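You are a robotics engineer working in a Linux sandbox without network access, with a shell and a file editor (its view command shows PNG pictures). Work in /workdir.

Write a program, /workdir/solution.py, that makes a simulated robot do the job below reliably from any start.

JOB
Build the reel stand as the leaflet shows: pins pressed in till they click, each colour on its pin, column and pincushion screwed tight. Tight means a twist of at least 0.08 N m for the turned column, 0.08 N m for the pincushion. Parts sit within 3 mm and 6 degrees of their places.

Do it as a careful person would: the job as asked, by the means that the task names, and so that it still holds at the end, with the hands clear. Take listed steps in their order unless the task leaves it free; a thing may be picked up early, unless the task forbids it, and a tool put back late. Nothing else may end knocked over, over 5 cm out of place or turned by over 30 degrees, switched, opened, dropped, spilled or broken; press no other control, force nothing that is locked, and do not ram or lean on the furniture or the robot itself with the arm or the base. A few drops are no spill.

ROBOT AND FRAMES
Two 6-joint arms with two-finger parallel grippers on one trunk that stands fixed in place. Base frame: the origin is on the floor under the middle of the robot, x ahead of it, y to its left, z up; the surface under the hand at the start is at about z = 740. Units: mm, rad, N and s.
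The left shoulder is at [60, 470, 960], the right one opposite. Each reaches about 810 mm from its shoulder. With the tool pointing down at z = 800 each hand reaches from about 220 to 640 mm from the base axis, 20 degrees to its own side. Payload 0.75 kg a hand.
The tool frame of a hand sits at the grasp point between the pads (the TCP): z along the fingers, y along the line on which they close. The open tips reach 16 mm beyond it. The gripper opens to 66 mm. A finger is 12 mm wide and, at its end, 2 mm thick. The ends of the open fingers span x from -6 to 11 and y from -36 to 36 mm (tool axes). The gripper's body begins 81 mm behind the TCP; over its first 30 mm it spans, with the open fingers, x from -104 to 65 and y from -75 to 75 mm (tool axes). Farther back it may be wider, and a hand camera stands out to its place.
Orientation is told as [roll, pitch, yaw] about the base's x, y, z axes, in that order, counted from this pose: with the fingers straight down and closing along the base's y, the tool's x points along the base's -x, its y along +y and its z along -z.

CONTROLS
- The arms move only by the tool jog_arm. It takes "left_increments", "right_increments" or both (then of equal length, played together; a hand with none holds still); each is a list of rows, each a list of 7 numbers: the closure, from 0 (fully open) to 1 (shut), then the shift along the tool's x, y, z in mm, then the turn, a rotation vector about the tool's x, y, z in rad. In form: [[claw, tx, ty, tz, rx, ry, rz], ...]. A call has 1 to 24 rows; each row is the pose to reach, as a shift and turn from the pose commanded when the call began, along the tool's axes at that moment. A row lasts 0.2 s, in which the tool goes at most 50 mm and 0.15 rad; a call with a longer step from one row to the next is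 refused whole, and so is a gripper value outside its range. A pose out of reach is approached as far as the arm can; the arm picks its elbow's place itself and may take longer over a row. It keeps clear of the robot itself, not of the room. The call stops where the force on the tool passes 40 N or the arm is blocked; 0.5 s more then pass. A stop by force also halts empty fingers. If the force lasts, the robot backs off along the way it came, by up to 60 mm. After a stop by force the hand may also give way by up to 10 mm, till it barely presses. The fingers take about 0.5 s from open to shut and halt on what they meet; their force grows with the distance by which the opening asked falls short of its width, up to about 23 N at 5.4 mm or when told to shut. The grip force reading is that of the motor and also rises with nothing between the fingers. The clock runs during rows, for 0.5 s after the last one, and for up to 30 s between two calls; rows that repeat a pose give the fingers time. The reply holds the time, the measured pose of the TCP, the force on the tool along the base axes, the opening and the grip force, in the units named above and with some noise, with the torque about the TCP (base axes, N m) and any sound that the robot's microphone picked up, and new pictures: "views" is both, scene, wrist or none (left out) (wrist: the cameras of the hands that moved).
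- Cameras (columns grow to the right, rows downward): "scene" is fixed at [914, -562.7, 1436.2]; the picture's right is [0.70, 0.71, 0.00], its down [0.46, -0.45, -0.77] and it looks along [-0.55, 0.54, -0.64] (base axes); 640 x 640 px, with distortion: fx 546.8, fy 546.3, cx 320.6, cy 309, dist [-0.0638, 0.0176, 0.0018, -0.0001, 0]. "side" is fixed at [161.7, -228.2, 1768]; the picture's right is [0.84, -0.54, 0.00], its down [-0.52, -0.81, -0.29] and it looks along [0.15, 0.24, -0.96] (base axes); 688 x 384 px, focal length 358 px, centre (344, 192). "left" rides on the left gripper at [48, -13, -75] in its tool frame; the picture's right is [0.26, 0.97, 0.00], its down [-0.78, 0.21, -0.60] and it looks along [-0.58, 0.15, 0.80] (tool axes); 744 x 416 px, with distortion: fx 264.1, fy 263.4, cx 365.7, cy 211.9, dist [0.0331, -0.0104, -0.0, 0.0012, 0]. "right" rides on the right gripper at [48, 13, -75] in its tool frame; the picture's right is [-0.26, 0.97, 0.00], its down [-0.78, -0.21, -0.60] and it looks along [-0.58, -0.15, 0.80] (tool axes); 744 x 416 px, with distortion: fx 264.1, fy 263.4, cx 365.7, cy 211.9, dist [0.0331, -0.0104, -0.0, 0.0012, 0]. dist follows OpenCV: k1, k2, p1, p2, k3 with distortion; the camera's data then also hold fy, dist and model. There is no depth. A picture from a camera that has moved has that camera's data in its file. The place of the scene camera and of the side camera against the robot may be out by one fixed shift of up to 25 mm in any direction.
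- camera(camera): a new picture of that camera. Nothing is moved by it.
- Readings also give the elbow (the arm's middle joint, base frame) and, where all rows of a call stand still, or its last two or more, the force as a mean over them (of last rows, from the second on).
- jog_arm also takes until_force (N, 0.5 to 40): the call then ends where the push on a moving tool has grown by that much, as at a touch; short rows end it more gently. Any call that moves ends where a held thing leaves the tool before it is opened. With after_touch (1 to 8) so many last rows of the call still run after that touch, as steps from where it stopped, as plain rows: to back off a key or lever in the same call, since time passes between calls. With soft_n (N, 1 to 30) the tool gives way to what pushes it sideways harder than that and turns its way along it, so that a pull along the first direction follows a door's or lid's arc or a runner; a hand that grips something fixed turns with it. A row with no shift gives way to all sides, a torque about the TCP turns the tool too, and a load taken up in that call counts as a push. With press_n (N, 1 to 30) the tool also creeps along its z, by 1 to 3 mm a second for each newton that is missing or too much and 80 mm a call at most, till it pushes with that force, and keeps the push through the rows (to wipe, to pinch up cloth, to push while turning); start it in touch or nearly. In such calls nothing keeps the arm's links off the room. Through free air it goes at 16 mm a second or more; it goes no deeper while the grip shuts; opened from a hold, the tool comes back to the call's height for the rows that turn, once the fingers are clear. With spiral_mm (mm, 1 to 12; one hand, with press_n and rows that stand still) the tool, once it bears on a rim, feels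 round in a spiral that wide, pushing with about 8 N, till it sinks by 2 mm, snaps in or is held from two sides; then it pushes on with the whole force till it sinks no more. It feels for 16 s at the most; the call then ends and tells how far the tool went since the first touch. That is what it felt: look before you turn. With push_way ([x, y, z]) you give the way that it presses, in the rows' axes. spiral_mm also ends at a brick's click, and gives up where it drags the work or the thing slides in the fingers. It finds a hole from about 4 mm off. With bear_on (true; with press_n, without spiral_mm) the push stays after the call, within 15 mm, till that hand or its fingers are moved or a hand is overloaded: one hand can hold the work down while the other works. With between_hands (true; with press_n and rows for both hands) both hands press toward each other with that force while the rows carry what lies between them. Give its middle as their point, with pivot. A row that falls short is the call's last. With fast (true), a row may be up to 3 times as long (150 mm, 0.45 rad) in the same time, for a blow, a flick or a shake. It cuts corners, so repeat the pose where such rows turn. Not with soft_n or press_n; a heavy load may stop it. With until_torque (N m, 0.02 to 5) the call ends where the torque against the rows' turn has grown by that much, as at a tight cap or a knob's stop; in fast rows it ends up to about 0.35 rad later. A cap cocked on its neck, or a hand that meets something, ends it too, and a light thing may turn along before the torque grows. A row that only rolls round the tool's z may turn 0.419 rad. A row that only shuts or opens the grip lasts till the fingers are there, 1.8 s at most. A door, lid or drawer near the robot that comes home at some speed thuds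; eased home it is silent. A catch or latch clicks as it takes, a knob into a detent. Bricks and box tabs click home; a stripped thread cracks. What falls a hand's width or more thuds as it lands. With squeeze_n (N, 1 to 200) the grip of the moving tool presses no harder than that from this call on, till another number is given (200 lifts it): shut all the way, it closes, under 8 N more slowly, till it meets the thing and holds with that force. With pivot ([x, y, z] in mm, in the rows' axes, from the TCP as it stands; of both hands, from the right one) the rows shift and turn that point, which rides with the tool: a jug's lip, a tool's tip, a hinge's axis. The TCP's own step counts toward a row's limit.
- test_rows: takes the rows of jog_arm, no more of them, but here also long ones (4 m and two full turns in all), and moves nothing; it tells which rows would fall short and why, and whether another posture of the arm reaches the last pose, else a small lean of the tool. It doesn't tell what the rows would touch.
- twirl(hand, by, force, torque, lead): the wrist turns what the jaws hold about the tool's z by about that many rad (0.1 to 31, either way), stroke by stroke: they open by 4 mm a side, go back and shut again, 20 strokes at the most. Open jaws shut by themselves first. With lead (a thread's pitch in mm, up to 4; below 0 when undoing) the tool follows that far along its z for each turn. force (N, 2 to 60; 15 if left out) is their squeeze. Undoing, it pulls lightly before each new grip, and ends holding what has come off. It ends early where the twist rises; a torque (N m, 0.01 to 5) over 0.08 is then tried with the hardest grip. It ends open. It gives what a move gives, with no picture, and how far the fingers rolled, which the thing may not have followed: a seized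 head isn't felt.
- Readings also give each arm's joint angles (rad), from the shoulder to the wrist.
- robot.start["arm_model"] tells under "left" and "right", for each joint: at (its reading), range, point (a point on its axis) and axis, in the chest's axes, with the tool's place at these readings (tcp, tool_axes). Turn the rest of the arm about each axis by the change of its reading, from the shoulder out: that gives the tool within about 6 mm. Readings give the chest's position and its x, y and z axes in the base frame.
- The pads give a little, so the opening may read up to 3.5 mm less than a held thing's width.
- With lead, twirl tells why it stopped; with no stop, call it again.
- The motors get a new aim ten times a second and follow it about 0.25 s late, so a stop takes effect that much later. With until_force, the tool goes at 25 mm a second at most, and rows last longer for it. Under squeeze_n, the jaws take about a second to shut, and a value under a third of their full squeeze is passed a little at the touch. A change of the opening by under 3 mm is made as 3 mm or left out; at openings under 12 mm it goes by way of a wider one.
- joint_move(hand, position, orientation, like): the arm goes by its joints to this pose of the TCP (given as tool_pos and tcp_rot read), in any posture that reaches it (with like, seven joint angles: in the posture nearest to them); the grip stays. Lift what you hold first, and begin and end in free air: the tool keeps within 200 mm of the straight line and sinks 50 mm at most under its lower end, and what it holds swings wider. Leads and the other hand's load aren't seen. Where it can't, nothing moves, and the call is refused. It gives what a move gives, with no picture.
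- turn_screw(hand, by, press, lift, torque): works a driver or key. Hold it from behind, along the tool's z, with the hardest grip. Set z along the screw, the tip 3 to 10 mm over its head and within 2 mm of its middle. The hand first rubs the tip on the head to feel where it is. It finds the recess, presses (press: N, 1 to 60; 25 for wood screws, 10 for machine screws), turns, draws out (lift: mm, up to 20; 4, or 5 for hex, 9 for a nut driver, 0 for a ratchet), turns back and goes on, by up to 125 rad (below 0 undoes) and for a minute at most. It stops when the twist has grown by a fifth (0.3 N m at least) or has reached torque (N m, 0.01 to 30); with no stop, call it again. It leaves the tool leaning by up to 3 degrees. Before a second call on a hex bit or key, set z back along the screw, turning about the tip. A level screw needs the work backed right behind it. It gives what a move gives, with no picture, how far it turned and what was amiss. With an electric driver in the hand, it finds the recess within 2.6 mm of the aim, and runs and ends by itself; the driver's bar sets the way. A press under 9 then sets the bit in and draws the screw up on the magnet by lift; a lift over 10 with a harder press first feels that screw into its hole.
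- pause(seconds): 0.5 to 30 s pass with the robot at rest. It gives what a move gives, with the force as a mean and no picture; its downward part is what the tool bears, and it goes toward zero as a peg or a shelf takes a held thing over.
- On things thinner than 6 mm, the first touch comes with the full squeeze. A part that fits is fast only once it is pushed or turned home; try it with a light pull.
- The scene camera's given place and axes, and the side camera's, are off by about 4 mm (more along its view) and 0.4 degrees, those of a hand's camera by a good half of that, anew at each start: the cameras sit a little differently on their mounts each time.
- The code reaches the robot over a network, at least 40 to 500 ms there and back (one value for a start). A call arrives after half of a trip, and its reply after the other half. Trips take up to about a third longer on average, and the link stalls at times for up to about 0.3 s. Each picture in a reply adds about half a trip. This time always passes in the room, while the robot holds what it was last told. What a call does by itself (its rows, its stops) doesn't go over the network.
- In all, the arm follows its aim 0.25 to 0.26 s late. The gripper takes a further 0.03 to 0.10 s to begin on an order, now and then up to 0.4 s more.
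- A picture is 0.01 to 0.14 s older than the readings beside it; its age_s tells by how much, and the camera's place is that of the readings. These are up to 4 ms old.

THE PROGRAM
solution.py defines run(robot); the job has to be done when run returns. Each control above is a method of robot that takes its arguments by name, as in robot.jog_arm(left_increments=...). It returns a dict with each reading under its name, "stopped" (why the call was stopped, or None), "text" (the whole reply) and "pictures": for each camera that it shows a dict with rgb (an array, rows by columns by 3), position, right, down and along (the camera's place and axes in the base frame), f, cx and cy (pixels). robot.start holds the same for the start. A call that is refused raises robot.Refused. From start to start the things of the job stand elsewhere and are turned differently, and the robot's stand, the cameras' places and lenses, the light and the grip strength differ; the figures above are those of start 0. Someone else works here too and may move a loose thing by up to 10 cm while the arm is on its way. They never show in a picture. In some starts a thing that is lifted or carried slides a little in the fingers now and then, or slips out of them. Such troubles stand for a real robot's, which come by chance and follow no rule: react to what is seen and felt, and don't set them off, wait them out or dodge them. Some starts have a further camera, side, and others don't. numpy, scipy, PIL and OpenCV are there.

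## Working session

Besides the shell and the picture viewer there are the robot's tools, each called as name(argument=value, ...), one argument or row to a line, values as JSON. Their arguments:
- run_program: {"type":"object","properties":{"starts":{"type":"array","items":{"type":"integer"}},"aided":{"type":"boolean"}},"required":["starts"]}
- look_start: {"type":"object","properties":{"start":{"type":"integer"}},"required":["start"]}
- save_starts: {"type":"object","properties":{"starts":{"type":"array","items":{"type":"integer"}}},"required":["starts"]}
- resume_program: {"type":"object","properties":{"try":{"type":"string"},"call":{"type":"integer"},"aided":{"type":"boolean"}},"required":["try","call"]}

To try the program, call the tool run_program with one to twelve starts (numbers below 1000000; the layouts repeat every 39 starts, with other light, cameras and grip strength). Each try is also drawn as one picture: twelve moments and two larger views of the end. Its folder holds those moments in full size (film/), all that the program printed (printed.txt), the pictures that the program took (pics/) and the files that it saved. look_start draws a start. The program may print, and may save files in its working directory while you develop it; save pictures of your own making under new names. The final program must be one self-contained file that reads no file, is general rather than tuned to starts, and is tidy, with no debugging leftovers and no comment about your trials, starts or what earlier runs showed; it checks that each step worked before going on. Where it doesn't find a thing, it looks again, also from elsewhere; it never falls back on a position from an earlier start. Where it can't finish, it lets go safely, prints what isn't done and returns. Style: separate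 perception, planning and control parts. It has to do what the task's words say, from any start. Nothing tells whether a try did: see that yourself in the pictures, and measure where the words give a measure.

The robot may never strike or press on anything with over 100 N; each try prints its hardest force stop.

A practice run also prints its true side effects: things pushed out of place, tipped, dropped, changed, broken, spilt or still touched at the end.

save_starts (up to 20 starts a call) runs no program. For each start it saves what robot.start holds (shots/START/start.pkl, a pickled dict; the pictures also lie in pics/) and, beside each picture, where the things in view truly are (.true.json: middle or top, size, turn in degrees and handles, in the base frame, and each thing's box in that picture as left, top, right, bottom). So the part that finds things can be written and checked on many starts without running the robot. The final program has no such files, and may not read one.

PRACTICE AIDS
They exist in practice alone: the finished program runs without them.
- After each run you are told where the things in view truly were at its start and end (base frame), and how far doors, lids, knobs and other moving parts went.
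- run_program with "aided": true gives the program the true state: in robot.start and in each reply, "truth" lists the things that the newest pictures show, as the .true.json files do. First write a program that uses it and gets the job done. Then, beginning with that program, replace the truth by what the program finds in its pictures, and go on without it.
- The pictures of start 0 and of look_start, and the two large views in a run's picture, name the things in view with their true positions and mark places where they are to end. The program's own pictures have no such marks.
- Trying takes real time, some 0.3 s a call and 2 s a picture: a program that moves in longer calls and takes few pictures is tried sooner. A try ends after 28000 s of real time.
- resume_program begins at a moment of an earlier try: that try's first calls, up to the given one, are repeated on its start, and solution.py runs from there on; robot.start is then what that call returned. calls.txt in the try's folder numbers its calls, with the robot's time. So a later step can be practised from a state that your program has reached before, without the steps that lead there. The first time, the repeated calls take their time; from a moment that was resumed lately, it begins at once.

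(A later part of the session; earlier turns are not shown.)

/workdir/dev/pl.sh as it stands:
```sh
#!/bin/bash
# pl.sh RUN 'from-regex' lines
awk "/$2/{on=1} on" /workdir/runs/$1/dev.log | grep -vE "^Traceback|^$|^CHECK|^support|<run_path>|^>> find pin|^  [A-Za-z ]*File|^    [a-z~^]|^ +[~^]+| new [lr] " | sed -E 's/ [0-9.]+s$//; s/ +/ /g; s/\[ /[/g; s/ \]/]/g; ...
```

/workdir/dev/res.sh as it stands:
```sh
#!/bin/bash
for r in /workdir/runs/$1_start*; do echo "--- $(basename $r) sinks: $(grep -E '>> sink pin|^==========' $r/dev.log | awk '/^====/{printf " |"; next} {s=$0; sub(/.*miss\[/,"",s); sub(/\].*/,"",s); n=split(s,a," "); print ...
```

```bash
cd /workdir; dev/pl.sh 039_start343 "========== green reel" 75 | cut -c1-200; grep -n "def plan_press" -A32 src/d_planning.py
```

```text
========== green reel t894 cpu69
>> plan green reel cost 4.3 left pitch 45 to [44.17 44.33 24.73]
#337 t901 travel r err[0.8 1.2 0.] F[4 1 1] open47.5
#339 t908 travel l err[-1.7 1.8 -2.4] F[-5 1 2] open47.5
#339 see l q0.87 n232 tool[0.2 0.7 -0.2] base[-0.8 -1.3]
settle green reel 0.81
#339 see l q0.92 n397 tool[0. 0. 0.1] base[-0.8 -1.5] | green reel q1.00 n166 d[-0. -0.1 -0.1] [0.1 -0.1 -0.3] z-0.4 
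#340 t911 approach l err[1.6 -0.1 -2.4] F[1 -1 2] open47.5
#340 see l q0.90 n330 tool[-0.1 0.2 -0.1] base[-0.8 -1.5] | green reel q0.95 n245 d[-0. 0.1 0.1] [-0. 0.1 0.3] z-0.3 
#341 t913 approach l err[0.4 -0. 1.] F[1 1 2] open47.5
#341 see l q0.91 n354 tool[0.2 -0.1 0.1] base[-1.1 -1.6] | green reel q0.95 n244 d[-0. -0. 0.] [0.1 -0.1 -0.1] z-0.3 
#342 see l q0.91 n342 tool[-0.1 0.3 -0.2] base[-0.7 -1.8] | green reel q0.95 n204 d[-0.1 0.2 0.1] [0. 0.1 0.] z-0.2 
#343 t917 pick l err[-1.1 0.5 -1.6] F[4 -1 -4] open32.7
#344 t919 pick l err[-0.6 0.7 -1.] F[2 0 -3] open32.7
#344 see l q0.92 n276 tool[0.1 -0.2 0.] base[-0.5 -1.6] | held 
>> plan_put cost 1.3 pitch 45 arc 0
#345 t925 travel l err[-2.9 -0.1 -3.9] F[-4 4 0] open32.7
#345 see l q0.91 n329 tool[0.3 -0.8 0.2] base[-0.7 -1.6] | held 
#346 t927 approach l err[0.5 1.5 -0.6] F[-1 0 2] open32.7
#346 see l q0.89 n358 tool[-0.2 -0.2 -0.1] base[-0.7 -1.8] | held 
#347 jog_arm !!! None pop
#347 t930 approach l err[-1.6 0.5 -5.9] F[-7 6 0] open32.7
#348 jog_arm !!! None snap
#348 t932 approach l err[1.8 -1.1 2.8] F[2 -1 2] open32.7
#349 t934 approach l err[-0.2 0.3 0.1] F[2 -2 2] open32.7
>> line_up miss[-0.1 0.4 51.46] offset[0. 0.]
#350 jog_arm !!! None pop
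>> lower False tips[45. 41.2 94.8] lag -4.7
>> sink green reel miss[-0.1 0.4 43.71] entry 48.4
>> relax pad[42.6 43.1 99.6] open 47.9
#353 t941 withdraw l err[0.6 -1.2 3.8] F[7 -6 -1] open47.9
#353 see l q0.87 n382 tool[0.9 0.3 -0.6] base[0.2 -1.3]
 
#353 see l q0.92 n386 tool[-0.1 -0. 0.1] base[-0.2 -1.1] | green reel q0.96 n98 d[-0.4 0.4 1.1] [0.1 0.3 0.3] z25.8 
 
========== pin for the green reel t941 cpu73
PRINT pin for the green reel: no hand can press there
========== pin for the green reel t941 cpu74
>> relax pad[21.8 64.1 135.8] open 47.9
#355 t946 retreat l err[0.1 -0.8 3.5] F[3 -3 -2] open47.9
PRINT pin for the green reel: no hand can press there
========== pin for the green reel t947 cpu74
>> relax pad[-1.1 85.5 171.3] open 47.9
#358 t951 retreat l err[-0.3 -0.8 6.] F[5 -5 0] open47.9
PRINT pin for the green reel: no hand can press there
========== pin for the green reel t952 cpu74
>> relax pad[-23.9 108.1 208.4] open 47.9
#361 t956 retreat l err[-0.9 -1.1 5.8] F[4 -5 -1] open47.9
PRINT pin for the green reel: no hand can press there
========== pin for the green reel t957 cpu74
>> relax pad[-47.8 130.7 244.8] open 47.9
#364 t961 retreat l err[-0.5 -0.8 6.] F[5 -4 0] open47.9
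PRINT pin for the green reel: no hand can press there
========== pin for the green reel t962 cpu74
>> relax pad[-71.5 154. 280.8] open 47.9
#367 t966 retreat l err[-1.4 -0.4 5.3] F[4 -4 0] open47.9
PRINT pin for the green reel: no hand can press there
========== pin for the green reel t967 cpu74
>> relax pad[-96.4 178.5 315.5] open 47.9
#370 t971 retreat l err[-1.5 -0.5 5.8] F[3 -3 2] open47.9
PRINT pin for the green reel: no hand can press there
========== taking the hands away t972 cpu74
>> relax pad[-120.8 203.1 350.7] open 47.9
#373 t976 retreat l err[-2.1 0.5 5.6] F[3 -2 1] open47.9
#375 t981 travel l err[1.5 -0.6 0.3] F[3 0 1] open47.9
PRINT Not done: pin for the green reel, yellow reel, red reel, check of the large reels, upper tier, turn of the bare tier, orange reel, purple reel, pink reel, thimble, 
END cpu 73.941242228 t 981.1
230:def plan_press(top, arms, points, opening, sideways):
231-    """The best way to bring the fingertips to the point top from above. Where the hand has to lean, it
232-    does so sideways (toward one of its fingers) or not, as told."""
233-    rolls = (-np.pi / 2, np.pi / 2) if sideways else (0.,)
234-    tools = np.array([shift(*top) @ tool_poses(np.zeros(3)) @ spin(roll) @ shift(*-FINGERTIPS) for roll in rolls])
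235-    tools, options = tools.reshape(-1, 4, 4), []
236-    lean = np.arccos(np.clip(-tools[:, 2, 2], -1, 1))
237-    for arm in arms:
238-        q = np.array([arm.calibration.joints(shift(z=z) @ tools) for z in (-10, 20)])
239-        cost = strain(q).max(0) + misgiving(arm, q[0]) + 3 * np.maximum(tools[:, 2, 0], 0)
240-        cost = cost + np.where(lean < .62, 10 * lean ** 2, np.inf)
241-        options += [Hold(cost[i], arm, tools[i], 0.) for i in np.flatnonzero(np.isfinite(cost))]
242-    for hold in sorted(options, key=lambda hold: hold.cost):
243-        if clearance([shift(z=-6) @ hold.tool], opening, points)[0] > 4:
244-            return hold
245-    raise Trouble('no hand can press there')
246-
247-
248-def plan_view(arm, target, distance, points, avoid=()):
249-    """The cheapest posture in which the hand's camera sees the target from that far, away from the
250-    camera places to avoid; as (cost, joints)."""
251-    mount = arm.calibration.mount
252-    tools = (shift(*target) @ tool_poses(carry(mount, unit(np.array([0, .12, 1.])) * distance))).reshape(-1, 4, 4)
253-    cameras, q = tools @ mount, arm.calibration.joints(tools)
254-    cost = strain(q) + 3 * (np.arccos(-cameras[:, 2, 2]) - .55) ** 2 + np.where(cameras[:, 2, 2] > -.35, np.inf, 0)
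255-    for eye in avoid:
256-        cost = cost + 2 * np.exp(-(norm(cameras[:, :3, 3] - eye) / (.5 * distance)) ** 2)
257-    for i in np.argsort(cost)[:60]:
258-        if np.isfinite(cost[i]) and min(clearance([tools[i]], FULL_OPENING, points)[0], platform_gap(arm, q[i])) > 25:
259-            return cost[i], q[i]
260-    return np.inf, None
261-
262-
```

```bash
cd /workdir; dev/pl.sh 039_start345 "========== green reel" 65 | cut -c1-200; dev/res.sh 039 30 | grep -E "^---|pop|PRINT" | cut -c1-200
```

```text
========== green reel t782 cpu65
>> plan green reel cost 4.4 left pitch 45 to [44.43 44.23 24.7]
#313 t788 travel r err[-0.1 0.3 0.7] F[3 1 0] open47.6
#314 t792 travel l err[-1. 0.7 -2.1] F[-1 3 1] open47.6
#314 see l q0.99 n141 tool[-0.3 0.6 0.1] base[-0.5 -0.8]
settle green reel 0.83
#314 see l q0.99 n323 tool[0. 0. -0.] base[-0.5 -0.8] | green reel q0.98 n182 d[0. -0. -0.] [-0.1 0. -0.1] z0.1 
#315 t795 approach l err[-1.6 -3. -1.1] F[1 -2 1] open47.6
#315 see l q0.88 n360 tool[0.2 -0.1 0.3] base[-0.5 -0.8] | green reel q0.82 n241 d[0. 0.1 -0.1] [-0.2 0. 0.] z-0.0 
#316 t798 approach l err[-0.5 0.7 -1.8] F[0 -2 1] open47.6
#316 see l q0.86 n374 tool[-0.2 0.1 -0.1] base[-0.5 -0.8] | green reel q0.79 n253 d[0.1 0.1 -0.] [-0. 0.1 -0.1] z-0.0 
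#317 t800 approach l err[0.1 0.1 1.] F[1 -1 2] open47.6
#317 see l q0.89 n370 tool[0. 0.1 0.1] base[-0.5 -0.8] | green reel q0.84 n245 d[-0. -0. -0.] [-0.1 0. 0.1] z-0.1 
#318 see l q0.87 n336 tool[-0. -0.1 0.1] base[-0.5 -0.8] | green reel q0.79 n203 d[-0. 0. -0.] [-0.1 0. -0.] z-0.1 
#319 t803 pick l err[-0.2 -0.1 -0.8] F[5 -5 -3] open32.8
#320 t805 pick l err[0.1 -0.1 -1.4] F[3 -2 -2] open32.8
#320 see l q1.00 n111 tool[-0.1 -0.3 -0.4] base[-0.5 -0.8] | held 
>> plan_put cost 1.4 pitch 45 arc 0
#322 t812 travel l err[-1.9 -0.9 -0.5] F[-3 2 0] open32.8
#322 see l q0.90 n371 tool[-0.3 0. 0.6] base[-0.1 -1.5] | held 
#323 jog_arm !!! None pop
#323 t815 approach l err[-0.1 1.4 -4.5] F[-4 4 0] open32.8
#323 see l q0.88 n357 tool[-0.2 -0.2 -0.2] base[-0.2 -1.8] | held 
#324 t817 approach l err[-1.6 1.6 -11.2] F[6 -5 -1] open32.8
#325 t819 approach l err[0.3 0. 6.1] F[2 -1 1] open32.8
>> line_up miss[0.59 -0.12 57.49] offset[0. 0.]
>> lower False tips[45. 40.3 101.9] lag 1.5
>> lower False tips[45.5 40. 99.3] lag 1.9
>> lower False tips[44.8 40.4 93.4] lag -1.8
>> sink green reel miss[-1.23 0.37 41.47] entry 48.4
>> relax pad[43.2 44. 98.2] open 48.0
#331 t829 withdraw l err[0.2 -2.2 7.7] F[6 -6 -2] open48.0
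#331 see l q0.92 n429 tool[0.8 -0.2 0.2] base[-0.1 -1.6]
 
#331 see l q0.92 n431 tool[0.1 -0.2 0.] base[-0.1 -1.4] | green reel q0.95 n94 d[-0.1 0.2 0.4] [0.1 -0. 0.1] z25.1 
 
========== pin for the green reel t829 cpu69
PRINT pin for the green reel: no hand can press there
========== pin for the green reel t829 cpu69
>> relax pad[27.8 68.5 138.3] open 48.0
#333 t834 retreat l err[-1.1 -1.9 6.9] F[6 -5 0] open48.0
PRINT pin for the green reel: no hand can press there
========== pin for the green reel t835 cpu69
>> relax pad[10.6 95.1 175.6] open 48.0
#336 t838 retreat l err[-0.9 -1.7 7.2] F[5 -5 0] open48.0
PRINT pin for the green reel: no hand can press there
========== pin for the green reel t839 cpu69
>> relax pad[-6. 121.7 213.4] open 48.0
#339 t843 retreat l err[-0.6 -1.7 7.1] F[4 -4 -1] open48.0
PRINT pin for the green reel: no hand can press there
========== pin for the green reel t844 cpu69
>> relax pad[-22.5 148.1 251.6] open 48.0
#342 t848 retreat l err[-0.8 -0.9 7.1] F[5 -4 1] open48.0
PRINT pin for the green reel: no hand can press there
========== pin for the green reel t849 cpu69
>> relax pad[-40.4 175.8 288.6] open 48.0
#345 t853 retreat l err[-1.3 -1. 7.5] F[4 -4 1] open48.0
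PRINT pin for the green reel: no hand can press there
========== pin for the green reel t853 cpu69
>> relax pad[-58.6 204.1 326.2] open 48.0
#348 t857 retreat l err[-1.8 -1.4 6.7] F[4 -4 1] open48.0
PRINT pin for the green reel: no hand can press there
========== taking the hands away t858 cpu69
>> relax pad[-76.6 232.8 361.7] open 48.0
#351 t862 retreat l err[-2.3 -0.6 6.4] F[4 -2 1] open48.0
--- 039_start334 sinks:  | 11.7 1.0 | 9.0 1.1 | 0.8 | 1.1 | 12.4 | 3.7 |
#254 jog_arm !!! None pop
#268 jog_arm !!! None pop
#285 jog_arm !!! None pop
PRINT The reel stand is built.
--- 039_start335 sinks:  | 10.5 2.5 1.3 | 10.0 9.3 8.5 0.8 | 9.4 1.1 | 9.2 1.3 | 12.5 | 4.5 |
#308 jog_arm !!! None pop
#384 jog_arm !!! None pop
PRINT The reel stand is built.
--- 039_start336 sinks:  | 9.8 1.0 1.3 | 0.4 | 1.3 | 1.0 | 13.0 | 9.4 4.8 |
PRINT blue reel: the blue reel is nowhere to be seen
#289 jog_arm !!! None pop
PRINT pink reel: the pink reel is not where it was
PRINT The reel stand is built.
--- 039_start337 sinks:  | 1.2 0.8 | 9.9 9.7 1.3 0.8 | 10.5 1.6 11.2 2.2 | 10.1 1.1 | 14.3 | 4.6 |
PRINT blue reel: the blue reel is not where it was
#360 jog_arm !!! None pop
PRINT The reel stand is built.
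--- 039_start338 sinks:  | 0.9 8.8 0.8 | 9.2 1.8 0.9 | 9.9 1.1 1.0 | 9.0 1.2 | 19.5 19.6 19.6 19.5 19.6 12.9 | 3.9 |
#313 jog_arm !!! None pop
PRINT The reel stand is built.
--- 039_start339 sinks:  | 9.7 1.2 | 9.6 1.3 | 1.1 | 9.4 1.2 | 13.3 | 4.3 |
PRINT The reel stand is built.
--- 039_start340 sinks:  | 1.2 1.3 | 9.7 0.8 | 8.3 0.1 | 1.2 | 14.1 | 4.1 |
#280 jog_arm !!! None pop
PRINT thimble: the thimble is not where it was
PRINT The reel stand is built.
--- 039_start341 sinks:  | 9.2 7.9 11.3 2.0 8.7 0.9 | 0.9 | -0.1 | 1.8 | 13.8 | 4.2 |
#328 jog_arm !!! None pop
PRINT The reel stand is built.
--- 039_start342 sinks:  | 9.5 1.5 0.3 | 1.6 0.9 | 9.7 1.1 2.1 | 1.5 | 19.1 14.5 | 4.7 |
#315 jog_arm !!! None pop
#331 jog_arm !!! None pop
PRINT The reel stand is built.
--- 039_start343 sinks:  | 1.1 9.3 0.5 | 1.7 8.6 0.9 | 10.2 1.3 1.3 | 10.1 1.1 |
#347 jog_arm !!! None pop
#350 jog_arm !!! None pop
PRINT pin for the green reel: no hand can press there
PRINT pin for the green reel: no hand can press there
PRINT pin for the green reel: no hand can press there
PRINT pin for the green reel: no hand can press there
PRINT pin for the green reel: no hand can press there
PRINT pin for the green reel: no hand can press there
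PRINT pin for the green reel: no hand can press there
PRINT Not done: pin for the green reel, yellow reel, red reel, check of the large reels, upper tier, turn of the bare tier, orange reel, purple reel, 
--- 039_start344 sinks:  | 9.7 0.7 2.3 | 9.1 0.5 | 9.0 1.2 11.5 2.6 | 10.2 9.1 1.0 | 13.6 | 4.4 |
#320 jog_arm !!! None pop
PRINT The reel stand is built.
--- 039_start345 sinks:  | 11.5 1.4 0.5 | 9.5 1.1 -0.1 | 1.2 10.8 0.7 | 9.7 1.1 |
#309 jog_arm !!! None pop
#323 jog_arm !!! None pop
PRINT pin for the green reel: no hand can press there
PRINT pin for the green reel: no hand can press there
PRINT pin for the green reel: no hand can press there
PRINT pin for the green reel: no hand can press there
PRINT pin for the green reel: no hand can press there
PRINT pin for the green reel: no hand can press there
PRINT pin for the green reel: no hand can press there
PRINT Not done: pin for the green reel, yellow reel, red reel, check of the large reels, upper tier, turn of the bare tier, orange reel, purple reel, 
```

```bash
cd /workdir; for r in runs/039_start*; do grep -vE "^support|^CHECK|^ *$|^ +PIN" $r/dev.log | awk -v r=$r '/^==========/{step=$0} {a[NR]=$0} /None pop/{p[NR]=step} END{for(i=1;i<=NR;i++) if(i in p){print "---",substr(r,15),p[i]; for(j=i-3;j<=i+3;j++) if (a[j] !~ / see /) print a[j]}}' | sed -E 's/ +/ /g; s/\[ /[/g; s/ \]/]/g' | cut -c1-120; done
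```

```text
--- 334 ========== blue reel t598 cpu56
>> lower False tips[44.8 -47. 95.9] lag -1.3 0.0s
#253 t636 new l err[-0.4 -0.5 0.1] F[-2 2 2] open30.5
>> lower False tips[45.1 -47.1 95.4] lag 0.1 0.0s
#254 jog_arm !!! None pop
#254 t637 new l err[-1.3 0.8 -3.5] F[3 -3 1] open30.5
>> lower False tips[44.1 -45.8 90.3] lag -3.5 0.0s
>> sink blue reel miss[-0.5 -0.52 41.55] entry 48.4 0.0s
--- 334 ========== green reel t642 cpu61
>> line_up miss[0.51 -0.25 53.93] offset[0. 0.] 0.4s
#267 t669 new l err[0.3 -1. -0.2] F[2 -1 2] open32.8
>> lower False tips[44.4 43.8 96.9] lag -0.2 0.0s
#268 jog_arm !!! None pop
#268 t670 new l err[-0.2 -0.6 -1.2] F[2 -2 2] open32.8
>> lower False tips[43.9 44.2 92.9] lag -1.2 0.0s
>> sink green reel miss[0.44 -1.04 44.22] entry 48.4 0.0s
--- 334 ========== yellow reel t675 cpu65
>> lower False tips[-46. -45.5 98.1] lag -0.2 0.0s
#284 t708 new l err[-0.6 -1.2 0.6] F[0 1 2] open32.2
>> lower False tips[-46.2 -45.7 95.9] lag 0.6 0.0s
#285 jog_arm !!! None pop
#285 t710 new l err[-0.2 -1.3 0.7] F[1 -1 2] open32.2
>> lower False tips[-45.8 -45.8 94.6] lag 0.7 0.0s
>> sink yellow reel miss[-0.62 -1.26 44.64] entry 48.4 0.0s
--- 335 ========== blue reel t728 cpu63
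>> lower False tips[45.8 -45.5 94.6] lag -2.2 0.0s
#307 t799 new r err[0.7 -0.6 -1.] F[0 0 1] open32.5
>> lower False tips[45.8 -45.3 94.3] lag -1.0 0.0s
#308 jog_arm !!! None pop
#308 t801 new r err[-0.1 -1.3 -3.1] F[-2 -2 0] open32.5
>> lower False tips[44.9 -46. 90.7] lag -3.1 0.0s
>> sink blue reel miss[0.85 -0.61 42.33] entry 48.4 0.0s
--- 335 ========== red reel t933 cpu80
>> line_up miss[-0.92 0.8 52.68] offset[0. 0.] 0.6s
#383 t972 new l err[-0.9 0.3 0.1] F[1 0 2] open31.7
>> lower False tips[-44.8 43.3 98.] lag 0.1 0.0s
#384 jog_arm !!! None pop
#384 t974 new l err[-0.6 0.1 -1.2] F[-1 0 1] open31.7
>> lower False tips[-44.6 43. 93.7] lag -1.2 0.0s
>> sink red reel miss[-0.79 0.39 44.17] entry 48.4 0.0s
--- 336 ========== blue reel t777 cpu65
>> lower False tips[44.7 -46.2 96.9] lag -0.6 0.0s
#288 t837 new r err[0.5 -0.5 0.3] F[0 1 2] open30.6
>> lower False tips[45.1 -45.7 95.1] lag 0.3 0.0s
#289 jog_arm !!! None pop
#289 t838 new r err[-0.1 -1.1 -1.7] F[-1 -1 1] open30.6
>> lower False tips[44.5 -46.2 91.6] lag -1.7 0.0s
>> sink blue reel miss[0.57 -0.7 42.53] entry 48.4 0.0s
--- 337 ========== green reel t892 cpu71
#359 t923 approach l err[0. 1.4 1.] F[2 -1 0] open30.7
#360 jog_arm !!! None pop
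#360 t926 approach l err[-1.1 0.9 -6.8] F[-5 4 1] open30.7
#361 jog_arm !!! None snap
#361 t928 approach l err[-0.1 -1.4 -0.7] F[1 0 2] open30.6
--- 338 ========== blue reel t741 cpu59
>> line_up miss[0.36 -0.04 51.9] offset[0. 0.] 0.4s
#312 t780 new r err[0.3 -0.9 -1.6] F[-3 -2 1] open30.4
>> lower False tips[46.4 -44.2 96.2] lag -1.6 0.0s
#313 jog_arm !!! None pop
#313 t781 new r err[-0.4 -0.6 -2.9] F[-2 -1 1] open30.4
>> lower False tips[45.7 -44. 93.4] lag -2.9 0.0s
>> sink blue reel miss[0.29 -0.95 43.95] entry 48.4 0.0s
--- 340 ========== green reel t744 cpu65
>> lower False tips[43.9 45.2 98.3] lag -0.6 0.0s
#279 t779 new r err[-1.2 -0.1 1.8] F[-7 -5 4] open30.2
>> lower False tips[44.4 45.6 98.2] lag 1.8 0.0s
#280 jog_arm !!! None pop
#280 t781 new r err[0. 0.3 -1.7] F[0 0 1] open30.2
>> lower False tips[45.7 46. 92.2] lag -1.7 0.0s
>> sink green reel miss[-1.37 -0.22 41.67] entry 48.4 0.0s
--- 341 ========== green reel t853 cpu67
>> line_up miss[-0.14 -0.49 51.99] offset[0. 0.] 0.4s
#327 t893 new l err[0.5 0.4 -2.4] F[2 -2 1] open33.0
>> lower False tips[46.4 43.3 96.6] lag -2.4 0.0s
#328 jog_arm !!! None pop
#328 t895 new l err[-0.5 1.3 -3.9] F[-1 1 1] open33.0
>> lower False tips[45.4 44.3 93.6] lag -3.9 0.0s
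>> sink green reel miss[0.47 0.45 42.95] entry 48.4 0.0s
--- 342 ========== blue reel t853 cpu59
>> lower False tips[46.2 -45.2 96.3] lag -0.3 0.0s
#314 t896 new r err[0.2 -0.4 0.4] F[0 0 1] open32.5
>> lower False tips[46.7 -44.5 94.] lag 0.4 0.0s
#315 jog_arm !!! None pop
#315 t898 new r err[-0.2 -0.6 -0.7] F[0 1 1] open32.5
>> lower False tips[46.2 -44.8 91.4] lag -0.7 0.0s
>> sink blue reel miss[0.25 -0.44 43.24] entry 48.4 0.0s
--- 342 ========== green reel t903 cpu63
#329 t941 approach l err[0.8 -0.6 1.5] F[1 -1 1] open32.9
#330 t943 approach l err[-0.2 0.1 1.1] F[0 0 0] open32.9
>> line_up miss[-0.23 -0.04 52.51] offset[0. 0.] 0.4s
#331 jog_arm !!! None pop
#331 t945 new l err[-1.3 -0.1 -4.] F[-4 3 1] open32.9
>> lower False tips[46.4 42.3 94.4] lag -4.0 0.0s
>> sink green reel miss[-0.23 -0.04 44.37] entry 48.4 0.0s
--- 343 ========== green reel t894 cpu69
#346 t927 approach l err[0.5 1.5 -0.6] F[-1 0 2] open32.7
#347 jog_arm !!! None pop
#347 t930 approach l err[-1.6 0.5 -5.9] F[-7 6 0] open32.7
#348 jog_arm !!! None snap
#348 t932 approach l err[1.8 -1.1 2.8] F[2 -1 2] open32.7
--- 343 ========== green reel t894 cpu69
#348 t932 approach l err[1.8 -1.1 2.8] F[2 -1 2] open32.7
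#349 t934 approach l err[-0.2 0.3 0.1] F[2 -2 2] open32.7
>> line_up miss[-0.1 0.4 51.46] offset[0. 0.] 0.4s
#350 jog_arm !!! None pop
#350 t936 new l err[-1.6 0.6 -4.6] F[-6 6 0] open32.7
>> lower False tips[45. 41.2 94.8] lag -4.7 0.0s
>> sink green reel miss[-0.1 0.4 43.71] entry 48.4 0.0s
--- 344 ========== yellow reel t836 cpu69
#319 t870 approach l err[-0.4 1.3 -1.8] F[1 -2 0] open30.8
#320 jog_arm !!! None pop
#320 t873 approach l err[-0.8 1.4 -5.4] F[2 -4 1] open30.8
#321 jog_arm !!! None snap
#321 t875 approach l err[0.9 0. 3.7] F[0 -1 1] open30.7
--- 345 ========== blue reel t751 cpu60
>> line_up miss[-0.43 0.39 52.72] offset[0. 0.] 0.4s
#308 t776 new r err[-1. -0.5 -1.] F[-1 0 1] open32.8
>> lower False tips[44. -45.6 96.1] lag -1.0 0.0s
#309 jog_arm !!! None pop
#309 t777 new r err[-1.1 -0.8 -3.3] F[-4 -1 1] open32.8
>> lower False tips[43.9 -46. 91.6] lag -3.3 0.0s
>> sink blue reel miss[-1.06 -0.63 42.94] entry 48.4 0.0s
--- 345 ========== green reel t782 cpu65
>> plan_put cost 1.4 pitch 45 arc 0 0.0s
#322 t812 travel l err[-1.9 -0.9 -0.5] F[-3 2 0] open32.8
#323 jog_arm !!! None pop
#323 t815 approach l err[-0.1 1.4 -4.5] F[-4 4 0] open32.8
#324 t817 approach l err[-1.6 1.6 -11.2] F[6 -5 -1] open32.8
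```

```bash
cd /workdir; sed -n 1,228p src/d_planning.py
```

```text
# ===================================================================================== PLANNING

PITCHES, AZIMUTHS = np.radians(np.arange(-90, 91, 5)), np.arange(24) * np.pi / 12
FINGER_GAP = 7.         # between each open finger and the part
BACK_OFF = 45.          # the hand comes in along its fingers from this far
HEADROOM = 16.          # a carried part stops this far over what it goes on or in
CRUISE = 44.            # paths keep above this height, in case a loose part has been moved
HOP_COST = 2.           # against the cost of awkward postures and tight places
FINGERTIPS = np.array([4.8, 0., 16.])

# One arm takes a part that it sees at seen_at with its tool at pick, and brings it to the place.
Hop = namedtuple('Hop', 'cost arm seen_at pick place')
# An arm holds a part with its tool at this pose; if it is screwed, it can turn it clockwise by arc.
Hold = namedtuple('Hold', 'cost arm tool arc')


class Place:
    """Where a part can go: at the pose local on the body holder. It enters by entry mm, and finds its
    way in from capture mm aside. There it may be screwed, or it slides down to its seat by itself once it
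    has entered by so many mm. The hand takes it in by depth, and it is in from the height inside on."""

    def __init__(self, holder, local, entry=0., capture=3., screwed=False, slides=0., name=None):
        self.holder, self.local, self.entry, self.capture = holder, local, entry, capture
        self.screwed, self.slides, self.name, self.depth = screwed, slides, name, slides or entry
        self.inside = entry - .8 * slides if slides else THREAD_LENGTH + 3 if screwed else 4.5

    @property
    def T(self):
        return self.holder.T @ self.local

    @property
    def let_go(self):
        """The part's pose when the hand lets go of it."""
        return shift(z=self.entry - self.depth) @ self.T

    def stuck_at(self, T):
        """The place of a part that has got stuck at the pose T on its way in."""
        return Place(self.holder, inv(self.holder.T) @ T, self.entry)


def strain(q, leeway=0.):
    """How awkward the postures are; infinite for those that the arm cannot or should not take."""
    waist, shoulder, elbow, forearm, pitch, roll = np.moveaxis(q, -1, 0)
    outward = norm(UPPER_ARM) * np.sin(shoulder + ELBOW_STRAIGHT) + FOREARM * np.sin(shoulder + elbow)
    slack = np.stack([(elbow - .5) / .45, (2.45 - elbow) / .3, (1.18 - shoulder) / .1, (pitch - .4) / .3,
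                      (2.1 - pitch) / .2, (1.7 - abs(forearm)) / .6, (2.85 - abs(roll)) / .5,
                      (outward * np.cos(waist) - 70) / 40], -1)
    cost = (np.maximum(1 - slack, 0) ** 2).sum(-1) + .03 * roll ** 2 + .15 * forearm ** 2
    return np.where((slack > -leeway).all(-1), cost, np.inf)


def misgiving(arm, q):
    """What the postures cost for being like those in which this arm has just had trouble."""
    return sum(1.5 * np.exp(-(norm(np.nan_to_num(q) - troubled) / .4) ** 2) for troubled in arm.troubled)


def platform_gap(arm, q):
    """How far the open hand stays from the robot's own platform, both as the arm reads and truly."""
    points = np.vstack([carry(forward(q + offsets)[0], OPEN_HAND) for offsets in (0, arm.calibration.offsets)])
    return (points[:, ::2] - PLATFORM_EDGE).max(1).min()


def tool_poses(point):
    """Tool poses, by pitch and azimuth, that have this point of the tool at the origin. A pitch above
    zero leans the fingers along the azimuth and takes the camera down."""
    return np.array([[spin(azimuth) @ pose(rot((0, -pitch, 0)) @ DOWN) @ shift(*-point) for azimuth in AZIMUTHS]
                     for pitch in PITCHES])


PINCHES = tool_poses(PAD)


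def opening_for(part):
    return min(part.grip_width + 2 * FINGER_GAP, FULL_OPENING)


def aligned(T, axis):
    """T swung about its origin till its z lies along the axis."""
    return pose(swing(T[:3, 2], axis) @ T[:3, :3], T[:3, 3])


def nearest_equal(part, T, reference):
    """Of the poses that look the same as T for this part, the one nearest to the reference."""
    if part.two_way and T[:3, 2] @ reference[:3, 2] < 0:
        T = part.flipped(T)
    return T if part.keyed else pose(aligned(reference, T[:3, 2])[:3, :3], T[:3, 3])


def levelled(part, T):
    """T turned about the part's axis so that its y is level, if that makes no difference to the part."""
    across = np.cross(UP, T[:3, 2])
    if part.keyed or norm(across) < .05:
        return T
    return pose(np.c_[np.cross(unit(across), T[:3, 2]), unit(across), T[:3, 2]], T[:3, 3])


def off_the_floor(tools, opening):
    """The tool poses, raised where the fingertips would touch the mat or the table."""
    tips = np.vstack([np.add(FINGER_TIP[:4], (0, opening / 2, 0)) * (1, side, 1) for side in (1, -1)])
    tips = tips @ np.swapaxes(tools[..., :3, :3], -1, -2) + tools[..., None, :3, 3]
    tools = tools.copy()
    tools[..., 2, 3] += np.maximum((floor_at(tips) + 1.5 - tips[..., 2]).max(-1), 0)
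    return tools


def envelope(part, T):
    """A prism round the part at the pose T."""
    a = np.arange(8) * np.pi / 4
    return Hull(carry(T, [(1.06 * part.radius * np.cos(b), 1.06 * part.radius * np.sin(b), z)
                          for b in a for z in (0, part.height)]))


def clearance(tools, opening, points, load=None):
    """For each tool pose, how far the hand and its load stay from the points and the floor."""
    room = np.empty(len(tools))
    outline = [np.add(hull.corners, (0, opening / 2, 0)) * (1, side, 1) for hull in FINGER for side in (1, -1)]
    outline = np.vstack(outline + ([load.corners] if load else []))
    for i, T in enumerate(tools):
        local = carry(inv(T), points)
        near = local[norm(local) < 190]
        folded = np.c_[near[:, 0], np.abs(near[:, 1]) - opening / 2, near[:, 2]]
        slim, bulky = carry(T, outline), carry(T, PALM_OUTLINE)
        room[i] = np.concatenate(
            [hull.distance(folded) for hull in FINGER] +
            [hull.distance(local[local[:, 2] < -30]) - 4 for hull in PALM] +
            [slim[:, 2] - floor_at(slim) + 4, bulky[:, 2] - floor_at(bulky, 20) - 4] +
            ([load.distance(near)] if load else [])).min()
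    return room


def surface(bodies):
    """Points on all of the bodies that stand out above the mat."""
    return np.vstack([carry(body.T, body.skin) for body in bodies])


class Station:
    """What it costs each arm to hold a part at a place, by pitch and azimuth of the grip; or, for a part
    that is in the hand already, by azimuth alone. With leeway, more awkward grips are put up with."""

    def __init__(self, part, place, arms, points, leeway=0., in_hand=None):
        self.part, self.place, self.arms, self.points, self.leeway = part, place, arms, points, leeway
        if in_hand is None:
            self.tools = off_the_floor(place.let_go @ shift(z=part.grip_height) @ PINCHES, opening_for(part))
        else:
            self.tools = place.let_go @ np.array([[spin(a) for a in ([0] if part.keyed else AZIMUTHS)]]) @ inv(in_hand)
        stages = (self.tools, self.tools @ shift(z=-BACK_OFF), shift(z=place.depth + HEADROOM) @ self.tools)
        camera_side, across, along = np.moveaxis(self.tools[..., 2, :3], -1, 0)
        self.joints = np.array([[arm.calibration.joints(T) for T in stages] for arm in arms])
        self.cost = (strain(self.joints, leeway).max(1) + 1.2 * np.arccos(np.clip(-along, -1, 1)) ** 2 +
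                     20 * across ** 2 + 3 * np.maximum(camera_side + .1, 0) ** 2)
        self.cost[:, np.maximum(np.abs(across) - .4, along + .35) > leeway / 2] = np.inf
        self.arcs, self.checked = np.zeros(self.cost.shape), False

    def check(self):
        """Adds the cost of coming close to things, which takes longer to find."""
        opening, usable, self.checked = opening_for(self.part), np.isfinite(self.cost).any(0), True
        points = np.vstack([self.points[norm(self.points - self.place.T[:3, 3]) < 270],
                            carry(self.place.let_go, self.part.skin)])
        room, least = np.where(usable, np.inf, -1.), 2 - 30 * self.leeway ** 2
        for back in (0, 30):
            usable = room > least
            room[usable] = np.minimum(room[usable], clearance(self.tools[usable] @ shift(z=-back), opening, points))
        self.cost = self.cost + np.where(room > least, np.maximum(1 - (room - 2) / 4.5, 0) ** 2, np.inf)
        for arm, q, cost in zip(self.arms, self.joints[:, 0], self.cost):
            usable = np.isfinite(cost)
            gaps = np.array([platform_gap(arm, posture) for posture in q[usable]])
            cost[usable] += np.where(gaps > -20 * self.leeway, np.maximum(1 - gaps / 10, 0) ** 2, np.inf)
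            cost += misgiving(arm, q)
        if self.place.screwed:
            self.weigh_strokes()
        return self

    def weigh_strokes(self):
        """Lets each grip cost what the best clockwise stroke from it does."""
        q, worst, options = self.joints[:, 0], self.cost, []
        smooth = np.abs(q - np.roll(q, 1, 2)).max(-1) < .7
        for steps in range(1, 17):
            onward = np.where(np.roll(smooth, steps - 1, 2), np.roll(self.cost, steps, 2), np.inf)
            worst = np.maximum(worst, onward)
            options.append(worst + 10 / steps)
        self.cost, self.arcs = np.min(options, axis=0), (np.argmin(options, axis=0) + 1) * AZIMUTHS[1]

    @property
    def holds(self):
        """The least cost for each way of holding the part that makes a difference to it."""
        return self.cost if self.part.keyed else self.cost.min(2, keepdims=True)

    def best(self):
        index = np.unravel_index(self.cost.argmin(), self.cost.shape)
        return Hold(self.cost[index], self.arms[index[0]], self.tools[index[1:]], self.arcs[index])


def plan_hop(part, start, goal, relays, arms, points, leeway):
    """The first hop of the cheapest route for the part to its goal: directly or by way of relays."""
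    ends_up = [part.T, part.flipped(part.T)] if part.two_way else [part.T]
    starts = [Place(start.holder, inv(start.holder.T) @ levelled(part, T), start.entry) for T in ends_up]
    stations = [Station(part, place, arms, points, leeway) for place in [goal] + starts + relays]
    while True:
        holds = np.array([station.holds.ravel() for station in stations])
        hops = np.array([(holds + row).min(1) for row in holds]) + HOP_COST
        to_goal, onward = shortest_path(hops, indices=0, return_predecessors=True)
        route = [1 + to_goal[1:1 + len(starts)].argmin()]
        if not np.isfinite(to_goal[route[0]]):
            return Hop(np.inf, None, None, None, None)
        while route[-1]:
            route.append(onward[route[-1]])
        unchecked = [stations[i] for i in route if not stations[i].checked]
        if not unchecked:
            break
        unchecked[0].check()
    first, second = stations[route[0]], stations[route[1]]
    a, p, z = np.unravel_index((first.holds + second.holds).argmin(), first.holds.shape)
    pick = first.tools[p, z if part.keyed else first.cost[a, p].argmin()]
    return Hop(to_goal[route[0]], arms[a], first.place.T, pick, second.place)


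def free_spots(part, board, points, also_lying):
    """Places on the mat where the part can be set down with room round it."""
    spots = [np.array([x, y, 0.]) for x in (-175, -140, -100, -20) for y in range(-300, 301, 50)]
    spots = [spot for spot in spots if norm((points - spot)[:, :2]).min() > part.radius + 28
             and spot[0] - part.radius > MAT_X[0] + 5]
    poses = [shift(*spot) @ spin(k * np.pi / 2) for spot in spots for k in range(4 if part.keyed else 1)]
    poses = [] if part.slim else poses
    if also_lying:
        lying = pose(rot((0, np.pi / 2, 0)), (-part.height / 2, 0, part.radius))
        poses += [shift(*spot) @ spin(k * np.pi / 4) @ lying for spot in spots[::3] for k in range(8)]
    return [Place(board, T) for T in poses]
```

```bash
cd /workdir; ls runs | sed 's/_start.*//' | uniq -c | tr '\n' ' '; echo; for n in 021 026 027 028 029 030 031 032 033 034 035 039; do echo -n "$n: pops "; cat runs/${n}_start*/dev.log 2>/dev/null | grep -c "None pop"; echo -n "   large reel sinks "; cat runs/${n}_start*/dev.log 2>/dev/null | grep -cE ">> sink (blue|green|red|yellow) reel.*entry 48"; done; for r in runs/039_start*; do echo $r; awk '/========== column/{on=1} on' $r/dev.log | grep -E "None pop|None snap|RESULT|PRESS" | sed -E 's/ +/ /g; s/\[ /[/g; s/ \]/]/g' | cut -c1-130; done
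```

```text
      1 003       1 004       1 005       4 006       6 007       2 008       2 009       2 010       1 011       1 012       4 013       3 014       4 015       7 016       8 017      12 019       6 020      12 021      12 022      12 023       4 025       4 026       1 027       1 028       2 029       3 030       1 031       4 032       1 033      12 034      12 035       2 036      12 037      12 038      12 039 
021: pops 17
   large reel sinks 50
026: pops 0
   large reel sinks 0
027: pops 3
   large reel sinks 0
028: pops 7
   large reel sinks 0
029: pops 0
   large reel sinks 0
030: pops 1
   large reel sinks 0
031: pops 3
   large reel sinks 0
032: pops 0
   large reel sinks 0
033: pops 7
   large reel sinks 0
034: pops 23
   large reel sinks 51
035: pops 0
   large reel sinks 0
039: pops 17
   large reel sinks 45
runs/039_start334
#254 jog_arm !!! None pop
#255 jog_arm !!! None snap
#268 jog_arm !!! None pop
#269 jog_arm !!! None snap
#285 jog_arm !!! None pop
PRESS right top[-45.9 -44.1 73.1] z[0.06 0.06 -1.] y[-0.71 0.71 0.] cost 0.3
#295 jog_arm !!! None snap
RESULT in_grip yel r lean 5 gap[-0.5 0.2 2.] grip 33 -> gap[2.2 0.1 2.8] open 4.6 n 3 held True click True
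runs/039_start335
#308 jog_arm !!! None pop
PRESS right top[44.5 -45.7 73.] z[0.18 0.18 -0.97] y[-0.71 0.71 0.] cost 0.7
RESULT in_grip blu r lean 15 gap[0.3 -0.1 4.7] grip 34 -> gap[1. -0.3 4.8] open 4.3 n 5 held True click False
PRESS right top[44.7 -45.7 73.] z[0.12 0.12 -0.98] y[-0.7 -0.7 -0.17] cost 0.6
#331 jog_arm !!! None snap
RESULT on_top blu r lean 10 gap[0.9 -1.5 -0.7] grip 0 -> gap[0.7 1.6 0.2] open 2.4 n 3 held True click True
#384 jog_arm !!! None pop
#385 jog_arm !!! None snap
runs/039_start336
#289 jog_arm !!! None pop
#290 jog_arm !!! None snap
runs/039_start337
#360 jog_arm !!! None pop
#361 jog_arm !!! None snap
runs/039_start338
#313 jog_arm !!! None pop
PRESS right top[44.3 -45.7 73.1] z[0.22 0.13 -0.97] y[-0.5 0.87 0.] cost 0.9
RESULT in_grip blu r lean 15 gap[1.4 -1.2 3.5] grip 33 -> gap[3.5 -1.5 3.9] open 4.3 n 4 held True click False
PRESS right top[44.8 -46.1 73.2] z[0.22 0.13 -0.97] y[-0.84 -0.48 -0.26] cost 0.9
#335 jog_arm !!! None snap
RESULT on_top blu r lean 15 gap[0.8 -1.1 -0.8] grip 2 -> gap[0.3 1.3 0.7] open 3.9 n 3 held True click True
runs/039_start339
runs/039_start340
#280 jog_arm !!! None pop
#281 jog_arm !!! None snap
runs/039_start341
#328 jog_arm !!! None pop
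#329 jog_arm !!! None snap
runs/039_start342
#315 jog_arm !!! None pop
#316 jog_arm !!! None snap
#331 jog_arm !!! None pop
#332 jog_arm !!! None snap
runs/039_start343
#347 jog_arm !!! None pop
#348 jog_arm !!! None snap
#350 jog_arm !!! None pop
 h = _plan_press(top, *a); say(f'PRESS {h.arm.name} top{top.round(1)} z{h.tool[:3, 2]} y{h.tool[:3, 1]} cost {h.cost:.1f}'); retur
 h = _plan_press(top, *a); say(f'PRESS {h.arm.name} top{top.round(1)} z{h.tool[:3, 2]} y{h.tool[:3, 1]} cost {h.cost:.1f}'); retur
 h = _plan_press(top, *a); say(f'PRESS {h.arm.name} top{top.round(1)} z{h.tool[:3, 2]} y{h.tool[:3, 1]} cost {h.cost:.1f}'); retur
 h = _plan_press(top, *a); say(f'PRESS {h.arm.name} top{top.round(1)} z{h.tool[:3, 2]} y{h.tool[:3, 1]} cost {h.cost:.1f}'); retur
 h = _plan_press(top, *a); say(f'PRESS {h.arm.name} top{top.round(1)} z{h.tool[:3, 2]} y{h.tool[:3, 1]} cost {h.cost:.1f}'); retur
 h = _plan_press(top, *a); say(f'PRESS {h.arm.name} top{top.round(1)} z{h.tool[:3, 2]} y{h.tool[:3, 1]} cost {h.cost:.1f}'); retur
 h = _plan_press(top, *a); say(f'PRESS {h.arm.name} top{top.round(1)} z{h.tool[:3, 2]} y{h.tool[:3, 1]} cost {h.cost:.1f}'); retur
runs/039_start344
#320 jog_arm !!! None pop
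#321 jog_arm !!! None snap
runs/039_start345
#309 jog_arm !!! None pop
#310 jog_arm !!! None snap
#323 jog_arm !!! None pop
 h = _plan_press(top, *a); say(f'PRESS {h.arm.name} top{top.round(1)} z{h.tool[:3, 2]} y{h.tool[:3, 1]} cost {h.cost:.1f}'); retur
 h = _plan_press(top, *a); say(f'PRESS {h.arm.name} top{top.round(1)} z{h.tool[:3, 2]} y{h.tool[:3, 1]} cost {h.cost:.1f}'); retur
 h = _plan_press(top, *a); say(f'PRESS {h.arm.name} top{top.round(1)} z{h.tool[:3, 2]} y{h.tool[:3, 1]} cost {h.cost:.1f}'); retur
 h = _plan_press(top, *a); say(f'PRESS {h.arm.name} top{top.round(1)} z{h.tool[:3, 2]} y{h.tool[:3, 1]} cost {h.cost:.1f}'); retur
 h = _plan_press(top, *a); say(f'PRESS {h.arm.name} top{top.round(1)} z{h.tool[:3, 2]} y{h.tool[:3, 1]} cost {h.cost:.1f}'); retur
 h = _plan_press(top, *a); say(f'PRESS {h.arm.name} top{top.round(1)} z{h.tool[:3, 2]} y{h.tool[:3, 1]} cost {h.cost:.1f}'); retur
 h = _plan_press(top, *a); say(f'PRESS {h.arm.name} top{top.round(1)} z{h.tool[:3, 2]} y{h.tool[:3, 1]} cost {h.cost:.1f}'); retur
```

```bash
cd /workdir; cat src/a_basics.py | head -60; sed -n 1,140p src/b_models.py
```

```text
"""Builds the reel stand with two arms.

The parts of the program: models (shapes of the parts, the hand and the arm), perception (fits the
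models to pictures), planning (grips, routes and paths), control (moves the arms) and the job.

Lengths are in mm. Poses are 4x4 matrices in the board frame: its origin lies on the mat under the
middle of the stand's base, x points away from the robot, y to the robot's left and z up.
"""
import itertools
import re
from collections import Counter, namedtuple
from functools import partial

import cv2
import numpy as np
from numpy.linalg import inv
from scipy.sparse.csgraph import shortest_path
from scipy.spatial import ConvexHull
from scipy.spatial.transform import Rotation

cv2.setNumThreads(1)
UP = np.array([0., 0., 1.])
EYE = np.eye(3)


class Trouble(Exception):
    """A step did not work out."""


def rot(vector):
    return cv2.Rodrigues(np.asarray(vector, float))[0]


def rotvec(R):
    return Rotation.from_matrix(R).as_rotvec()


def norm(v):
    return np.linalg.norm(v, axis=-1)


def unit(v):
    return v / np.maximum(norm(v), 1e-12)[..., None]


def skew(v):
    return np.cross(EYE, v)


def pose(R=EYE, p=(0, 0, 0)):
    T = np.eye(4)
    T[:3, :3], T[:3, 3] = R, p
    return T


def shift(x=0., y=0., z=0.):
    return pose(p=(x, y, z))


def spin(angle):
# ======================================================================================= MODELS

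COLOURS = dict(
    mat=(100, 120, 150), table=(139, 121, 101), room=(130, 130, 135), oak=(119, 88, 70),
    walnut=(84, 63, 54), beech=(135, 116, 92), brass=(145, 120, 54), dark=(29, 16, 10),
    velvet=(90, 46, 65), red=(133, 47, 59), yellow=(162, 142, 66), green=(81, 130, 94),
    blue=(72, 110, 184), pink=(172, 95, 135), purple=(110, 85, 160), orange=(156, 99, 61),
    paper=(200, 207, 230), finger=(24, 24, 26), polished=(100, 80, 34),
    shade=(52, 50, 50), mirror=(-1, -1, -1))


class Lathe:
    """A turned solid. The profile lists (radius, height, colour up to the next point)."""

    def __init__(self, profile, at=(0, 0)):
        self.profile = np.array([point[:2] for point in profile], float)
        self.colours = np.array([COLOURS[point[2]] for point in profile[:-1]], float)
        self.at = np.array([*at, 0.])
        middle = (self.profile[:, 1].min() + self.profile[:, 1].max()) / 2
        self.centre = self.at + UP * middle
        self.radius = norm(self.profile - [0, middle]).max()
        self.steps = np.diff(self.profile, axis=0)
        self.normals = unit(self.steps[:, ::-1] * [1, -1])
        soft = ((self.normals[1:] * self.normals[:-1]).sum(1) > .8)[:, None]
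        blend = unit(self.normals[1:] + self.normals[:-1])
        self.shading = np.array([np.vstack([self.normals[0], np.where(soft, blend, self.normals[1:])]),
                                 np.vstack([np.where(soft, blend, self.normals[:-1]), self.normals[-1]])])

    def cast(self, eye, rays):
        """Distance, normal and colour where each ray first meets the solid."""
        eye = eye - self.at
        (r, z), (dr, dz) = self.profile[:-1].T, self.steps.T
        flat = np.abs(dz) < 1e-6
        slope = dr / np.where(flat, 1, dz)
        r_eye, rise = r + slope * (eye[2] - z), rays[:, 2:]
        a = (rays[:, :2] ** 2).sum(1)[:, None] - (slope * rise) ** 2
        b = (rays[:, :2] @ eye[:2])[:, None] - r_eye * slope * rise
        c = eye[:2] @ eye[:2] - r_eye ** 2
        with np.errstate(invalid='ignore', divide='ignore'):
            far = np.where(flat, (z - eye[2]) / rise, (-b - np.sign(dz) * np.sqrt(b * b - a * c)) / a)
            r_hit = np.hypot(eye[0] + far * rays[:, :1], eye[1] + far * rays[:, 1:2])
            share = np.where(flat, (r_hit - r) / dr, (eye[2] + far * rise - z) / dz)
            far = np.where((share >= 0) & (share <= 1) & (far > 0), far, np.inf)
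        first, far = far.argmin(1), far.min(1)
        share = np.clip(np.nan_to_num(share[np.arange(len(far)), first]), 0, 1)[:, None]
        normal = unit((1 - share) * self.shading[0, first] + share * self.shading[1, first])
        outward = unit(eye[:2] + np.minimum(far, 1e6)[:, None] * rays[:, :2])
        return far, np.c_[outward * normal[:, :1], normal[:, 1]], self.colours[first]

    def edges(self, eye, pitch):
        """Points and tangents along the rims and the outline, about pitch radians apart."""
        pitch *= max(norm(eye - self.centre), 40)
        eye = eye - self.at
        points, tangents = [], []
        for r, z in self.profile[self.profile[:, 0] > 0]:
            n = int(np.clip(2 * np.pi * r / pitch, 10, 90))
            a = (np.arange(n) + .5) * 2 * np.pi / n
            points.append(np.c_[r * np.cos(a), r * np.sin(a), np.full(n, z)])
            tangents.append(np.c_[-np.sin(a), np.cos(a), np.zeros(n)])
        for (r, z), (dr, dz), (nr, nz) in zip(self.profile, self.steps, self.normals):
            n = int(np.hypot(dr, dz) / pitch + .5)
            grazing = (r - (eye[2] - z) * nz / max(nr, .1)) / (norm(eye[:2]) + 1e-9)
            if nr > .1 and n and abs(grazing) < 1:
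                share = (np.arange(n) + .5) / n
                for a in np.arctan2(eye[1], eye[0]) + np.arccos(grazing) * np.array([1, -1]):
                    points.append(np.c_[np.outer(r + share * dr, [np.cos(a), np.sin(a)]), z + share * dz])
                    tangents.append(np.tile([dr * np.cos(a), dr * np.sin(a), dz], (n, 1)))
        return np.vstack(points) + self.at, unit(np.vstack(tangents))

    def skin(self):
        """Points all over the surface."""
        rings = []
        for start, step in zip(self.profile, self.steps):
            for r, z in start + np.outer(np.arange(0, 1, 1 / np.ceil(norm(step) / 7)), step):
                a = np.linspace(0, 2 * np.pi, int(r) + 3, endpoint=False)
                rings.append(np.c_[r * np.cos(a), r * np.sin(a), np.full(len(a), z)])
        return np.vstack(rings) + self.at


class Hull:
    """A convex solid, given by its corners. A vague one shows no edges to rely on."""

    def __init__(self, corners, colour='dark', vague=False):
        self.corners, self.colour, self.vague = np.array(corners, float), COLOURS[colour], vague
        hull = ConvexHull(self.corners)
        self.planes = np.unique(hull.equations.round(6), axis=0)
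        self.centre = (self.corners.min(0) + self.corners.max(0)) / 2
        self.radius = norm(self.corners - self.centre).max()
        self.tops = self.corners[hull.simplices[hull.equations[:, 2] > .3]]
        self.lines = [self.corners[np.delete(face, k)] for i, face in enumerate(hull.simplices)
                      for k, j in enumerate(hull.neighbors[i])
                      if j > i and hull.equations[i, :3] @ hull.equations[j, :3] < .999]

    def cast(self, eye, rays):
        rate = rays @ self.planes[:, :3].T
        with np.errstate(invalid='ignore', divide='ignore'):
            crossing = -(self.planes[:, :3] @ eye + self.planes[:, 3]) / rate
        enter, leave = np.where(rate < 0, crossing, -np.inf), np.where(rate >= 0, crossing, np.inf).min(1)
        far = np.where((enter.max(1) > 0) & (enter.max(1) < leave), enter.max(1), np.inf)
        return far, self.planes[enter.argmax(1), :3], np.tile(np.array(self.colour, float), (len(rays), 1))

    def edges(self, eye, pitch):
        points, tangents = [np.zeros((0, 3))], [np.zeros((0, 3))]
        for a, b in [] if self.vague else self.lines:
            way = unit(b - a)
            foot = (eye - a) @ way
            off = max(norm(eye - a - foot * way), 40)
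            first, last = np.arctan(-foot / off), np.arctan((norm(b - a) - foot) / off)
            n = int((last - first) / pitch + .5)
            along = foot + off * np.tan(first + (last - first) * (np.arange(n) + .5) / max(n, 1))
            points.append(a + along[:, None] * way)
            tangents.append(np.tile(way, (n, 1)))
        return np.vstack(points), np.vstack(tangents)

    def skin(self):
        """Points all over the faces that look upward, as far as they stand above the mat."""
        points = [np.zeros((0, 3))]
        for a, b, c in self.tops:
            for p, q in np.linspace((a, b), (c, c), int(max(norm(c - a), norm(c - b)) / 9) + 2):
                points.append(np.linspace(p, q, int(norm(q - p) / 9) + 2))
        points = np.vstack(points)
        return points[points[:, 2] > 1]

    def distance(self, points):
        """No more than each point's distance from the solid; below zero inside."""
        return (points @ self.planes[:, :3].T + self.planes[:, 3]).max(-1)


def box(xs, ys, zs, colour='dark', vague=False):
    return Hull(list(itertools.product(xs, ys, zs)), colour, vague)


class Body:
    """A rigid thing: its solids, its pose T (None while not known) and that pose's covariance."""

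    def __init__(self, name, solids, T=None):
        self.name, self.solids, self.T, self.cov = name, solids, T, None
        self.skin = np.vstack([solid.skin() for solid in solids])
```

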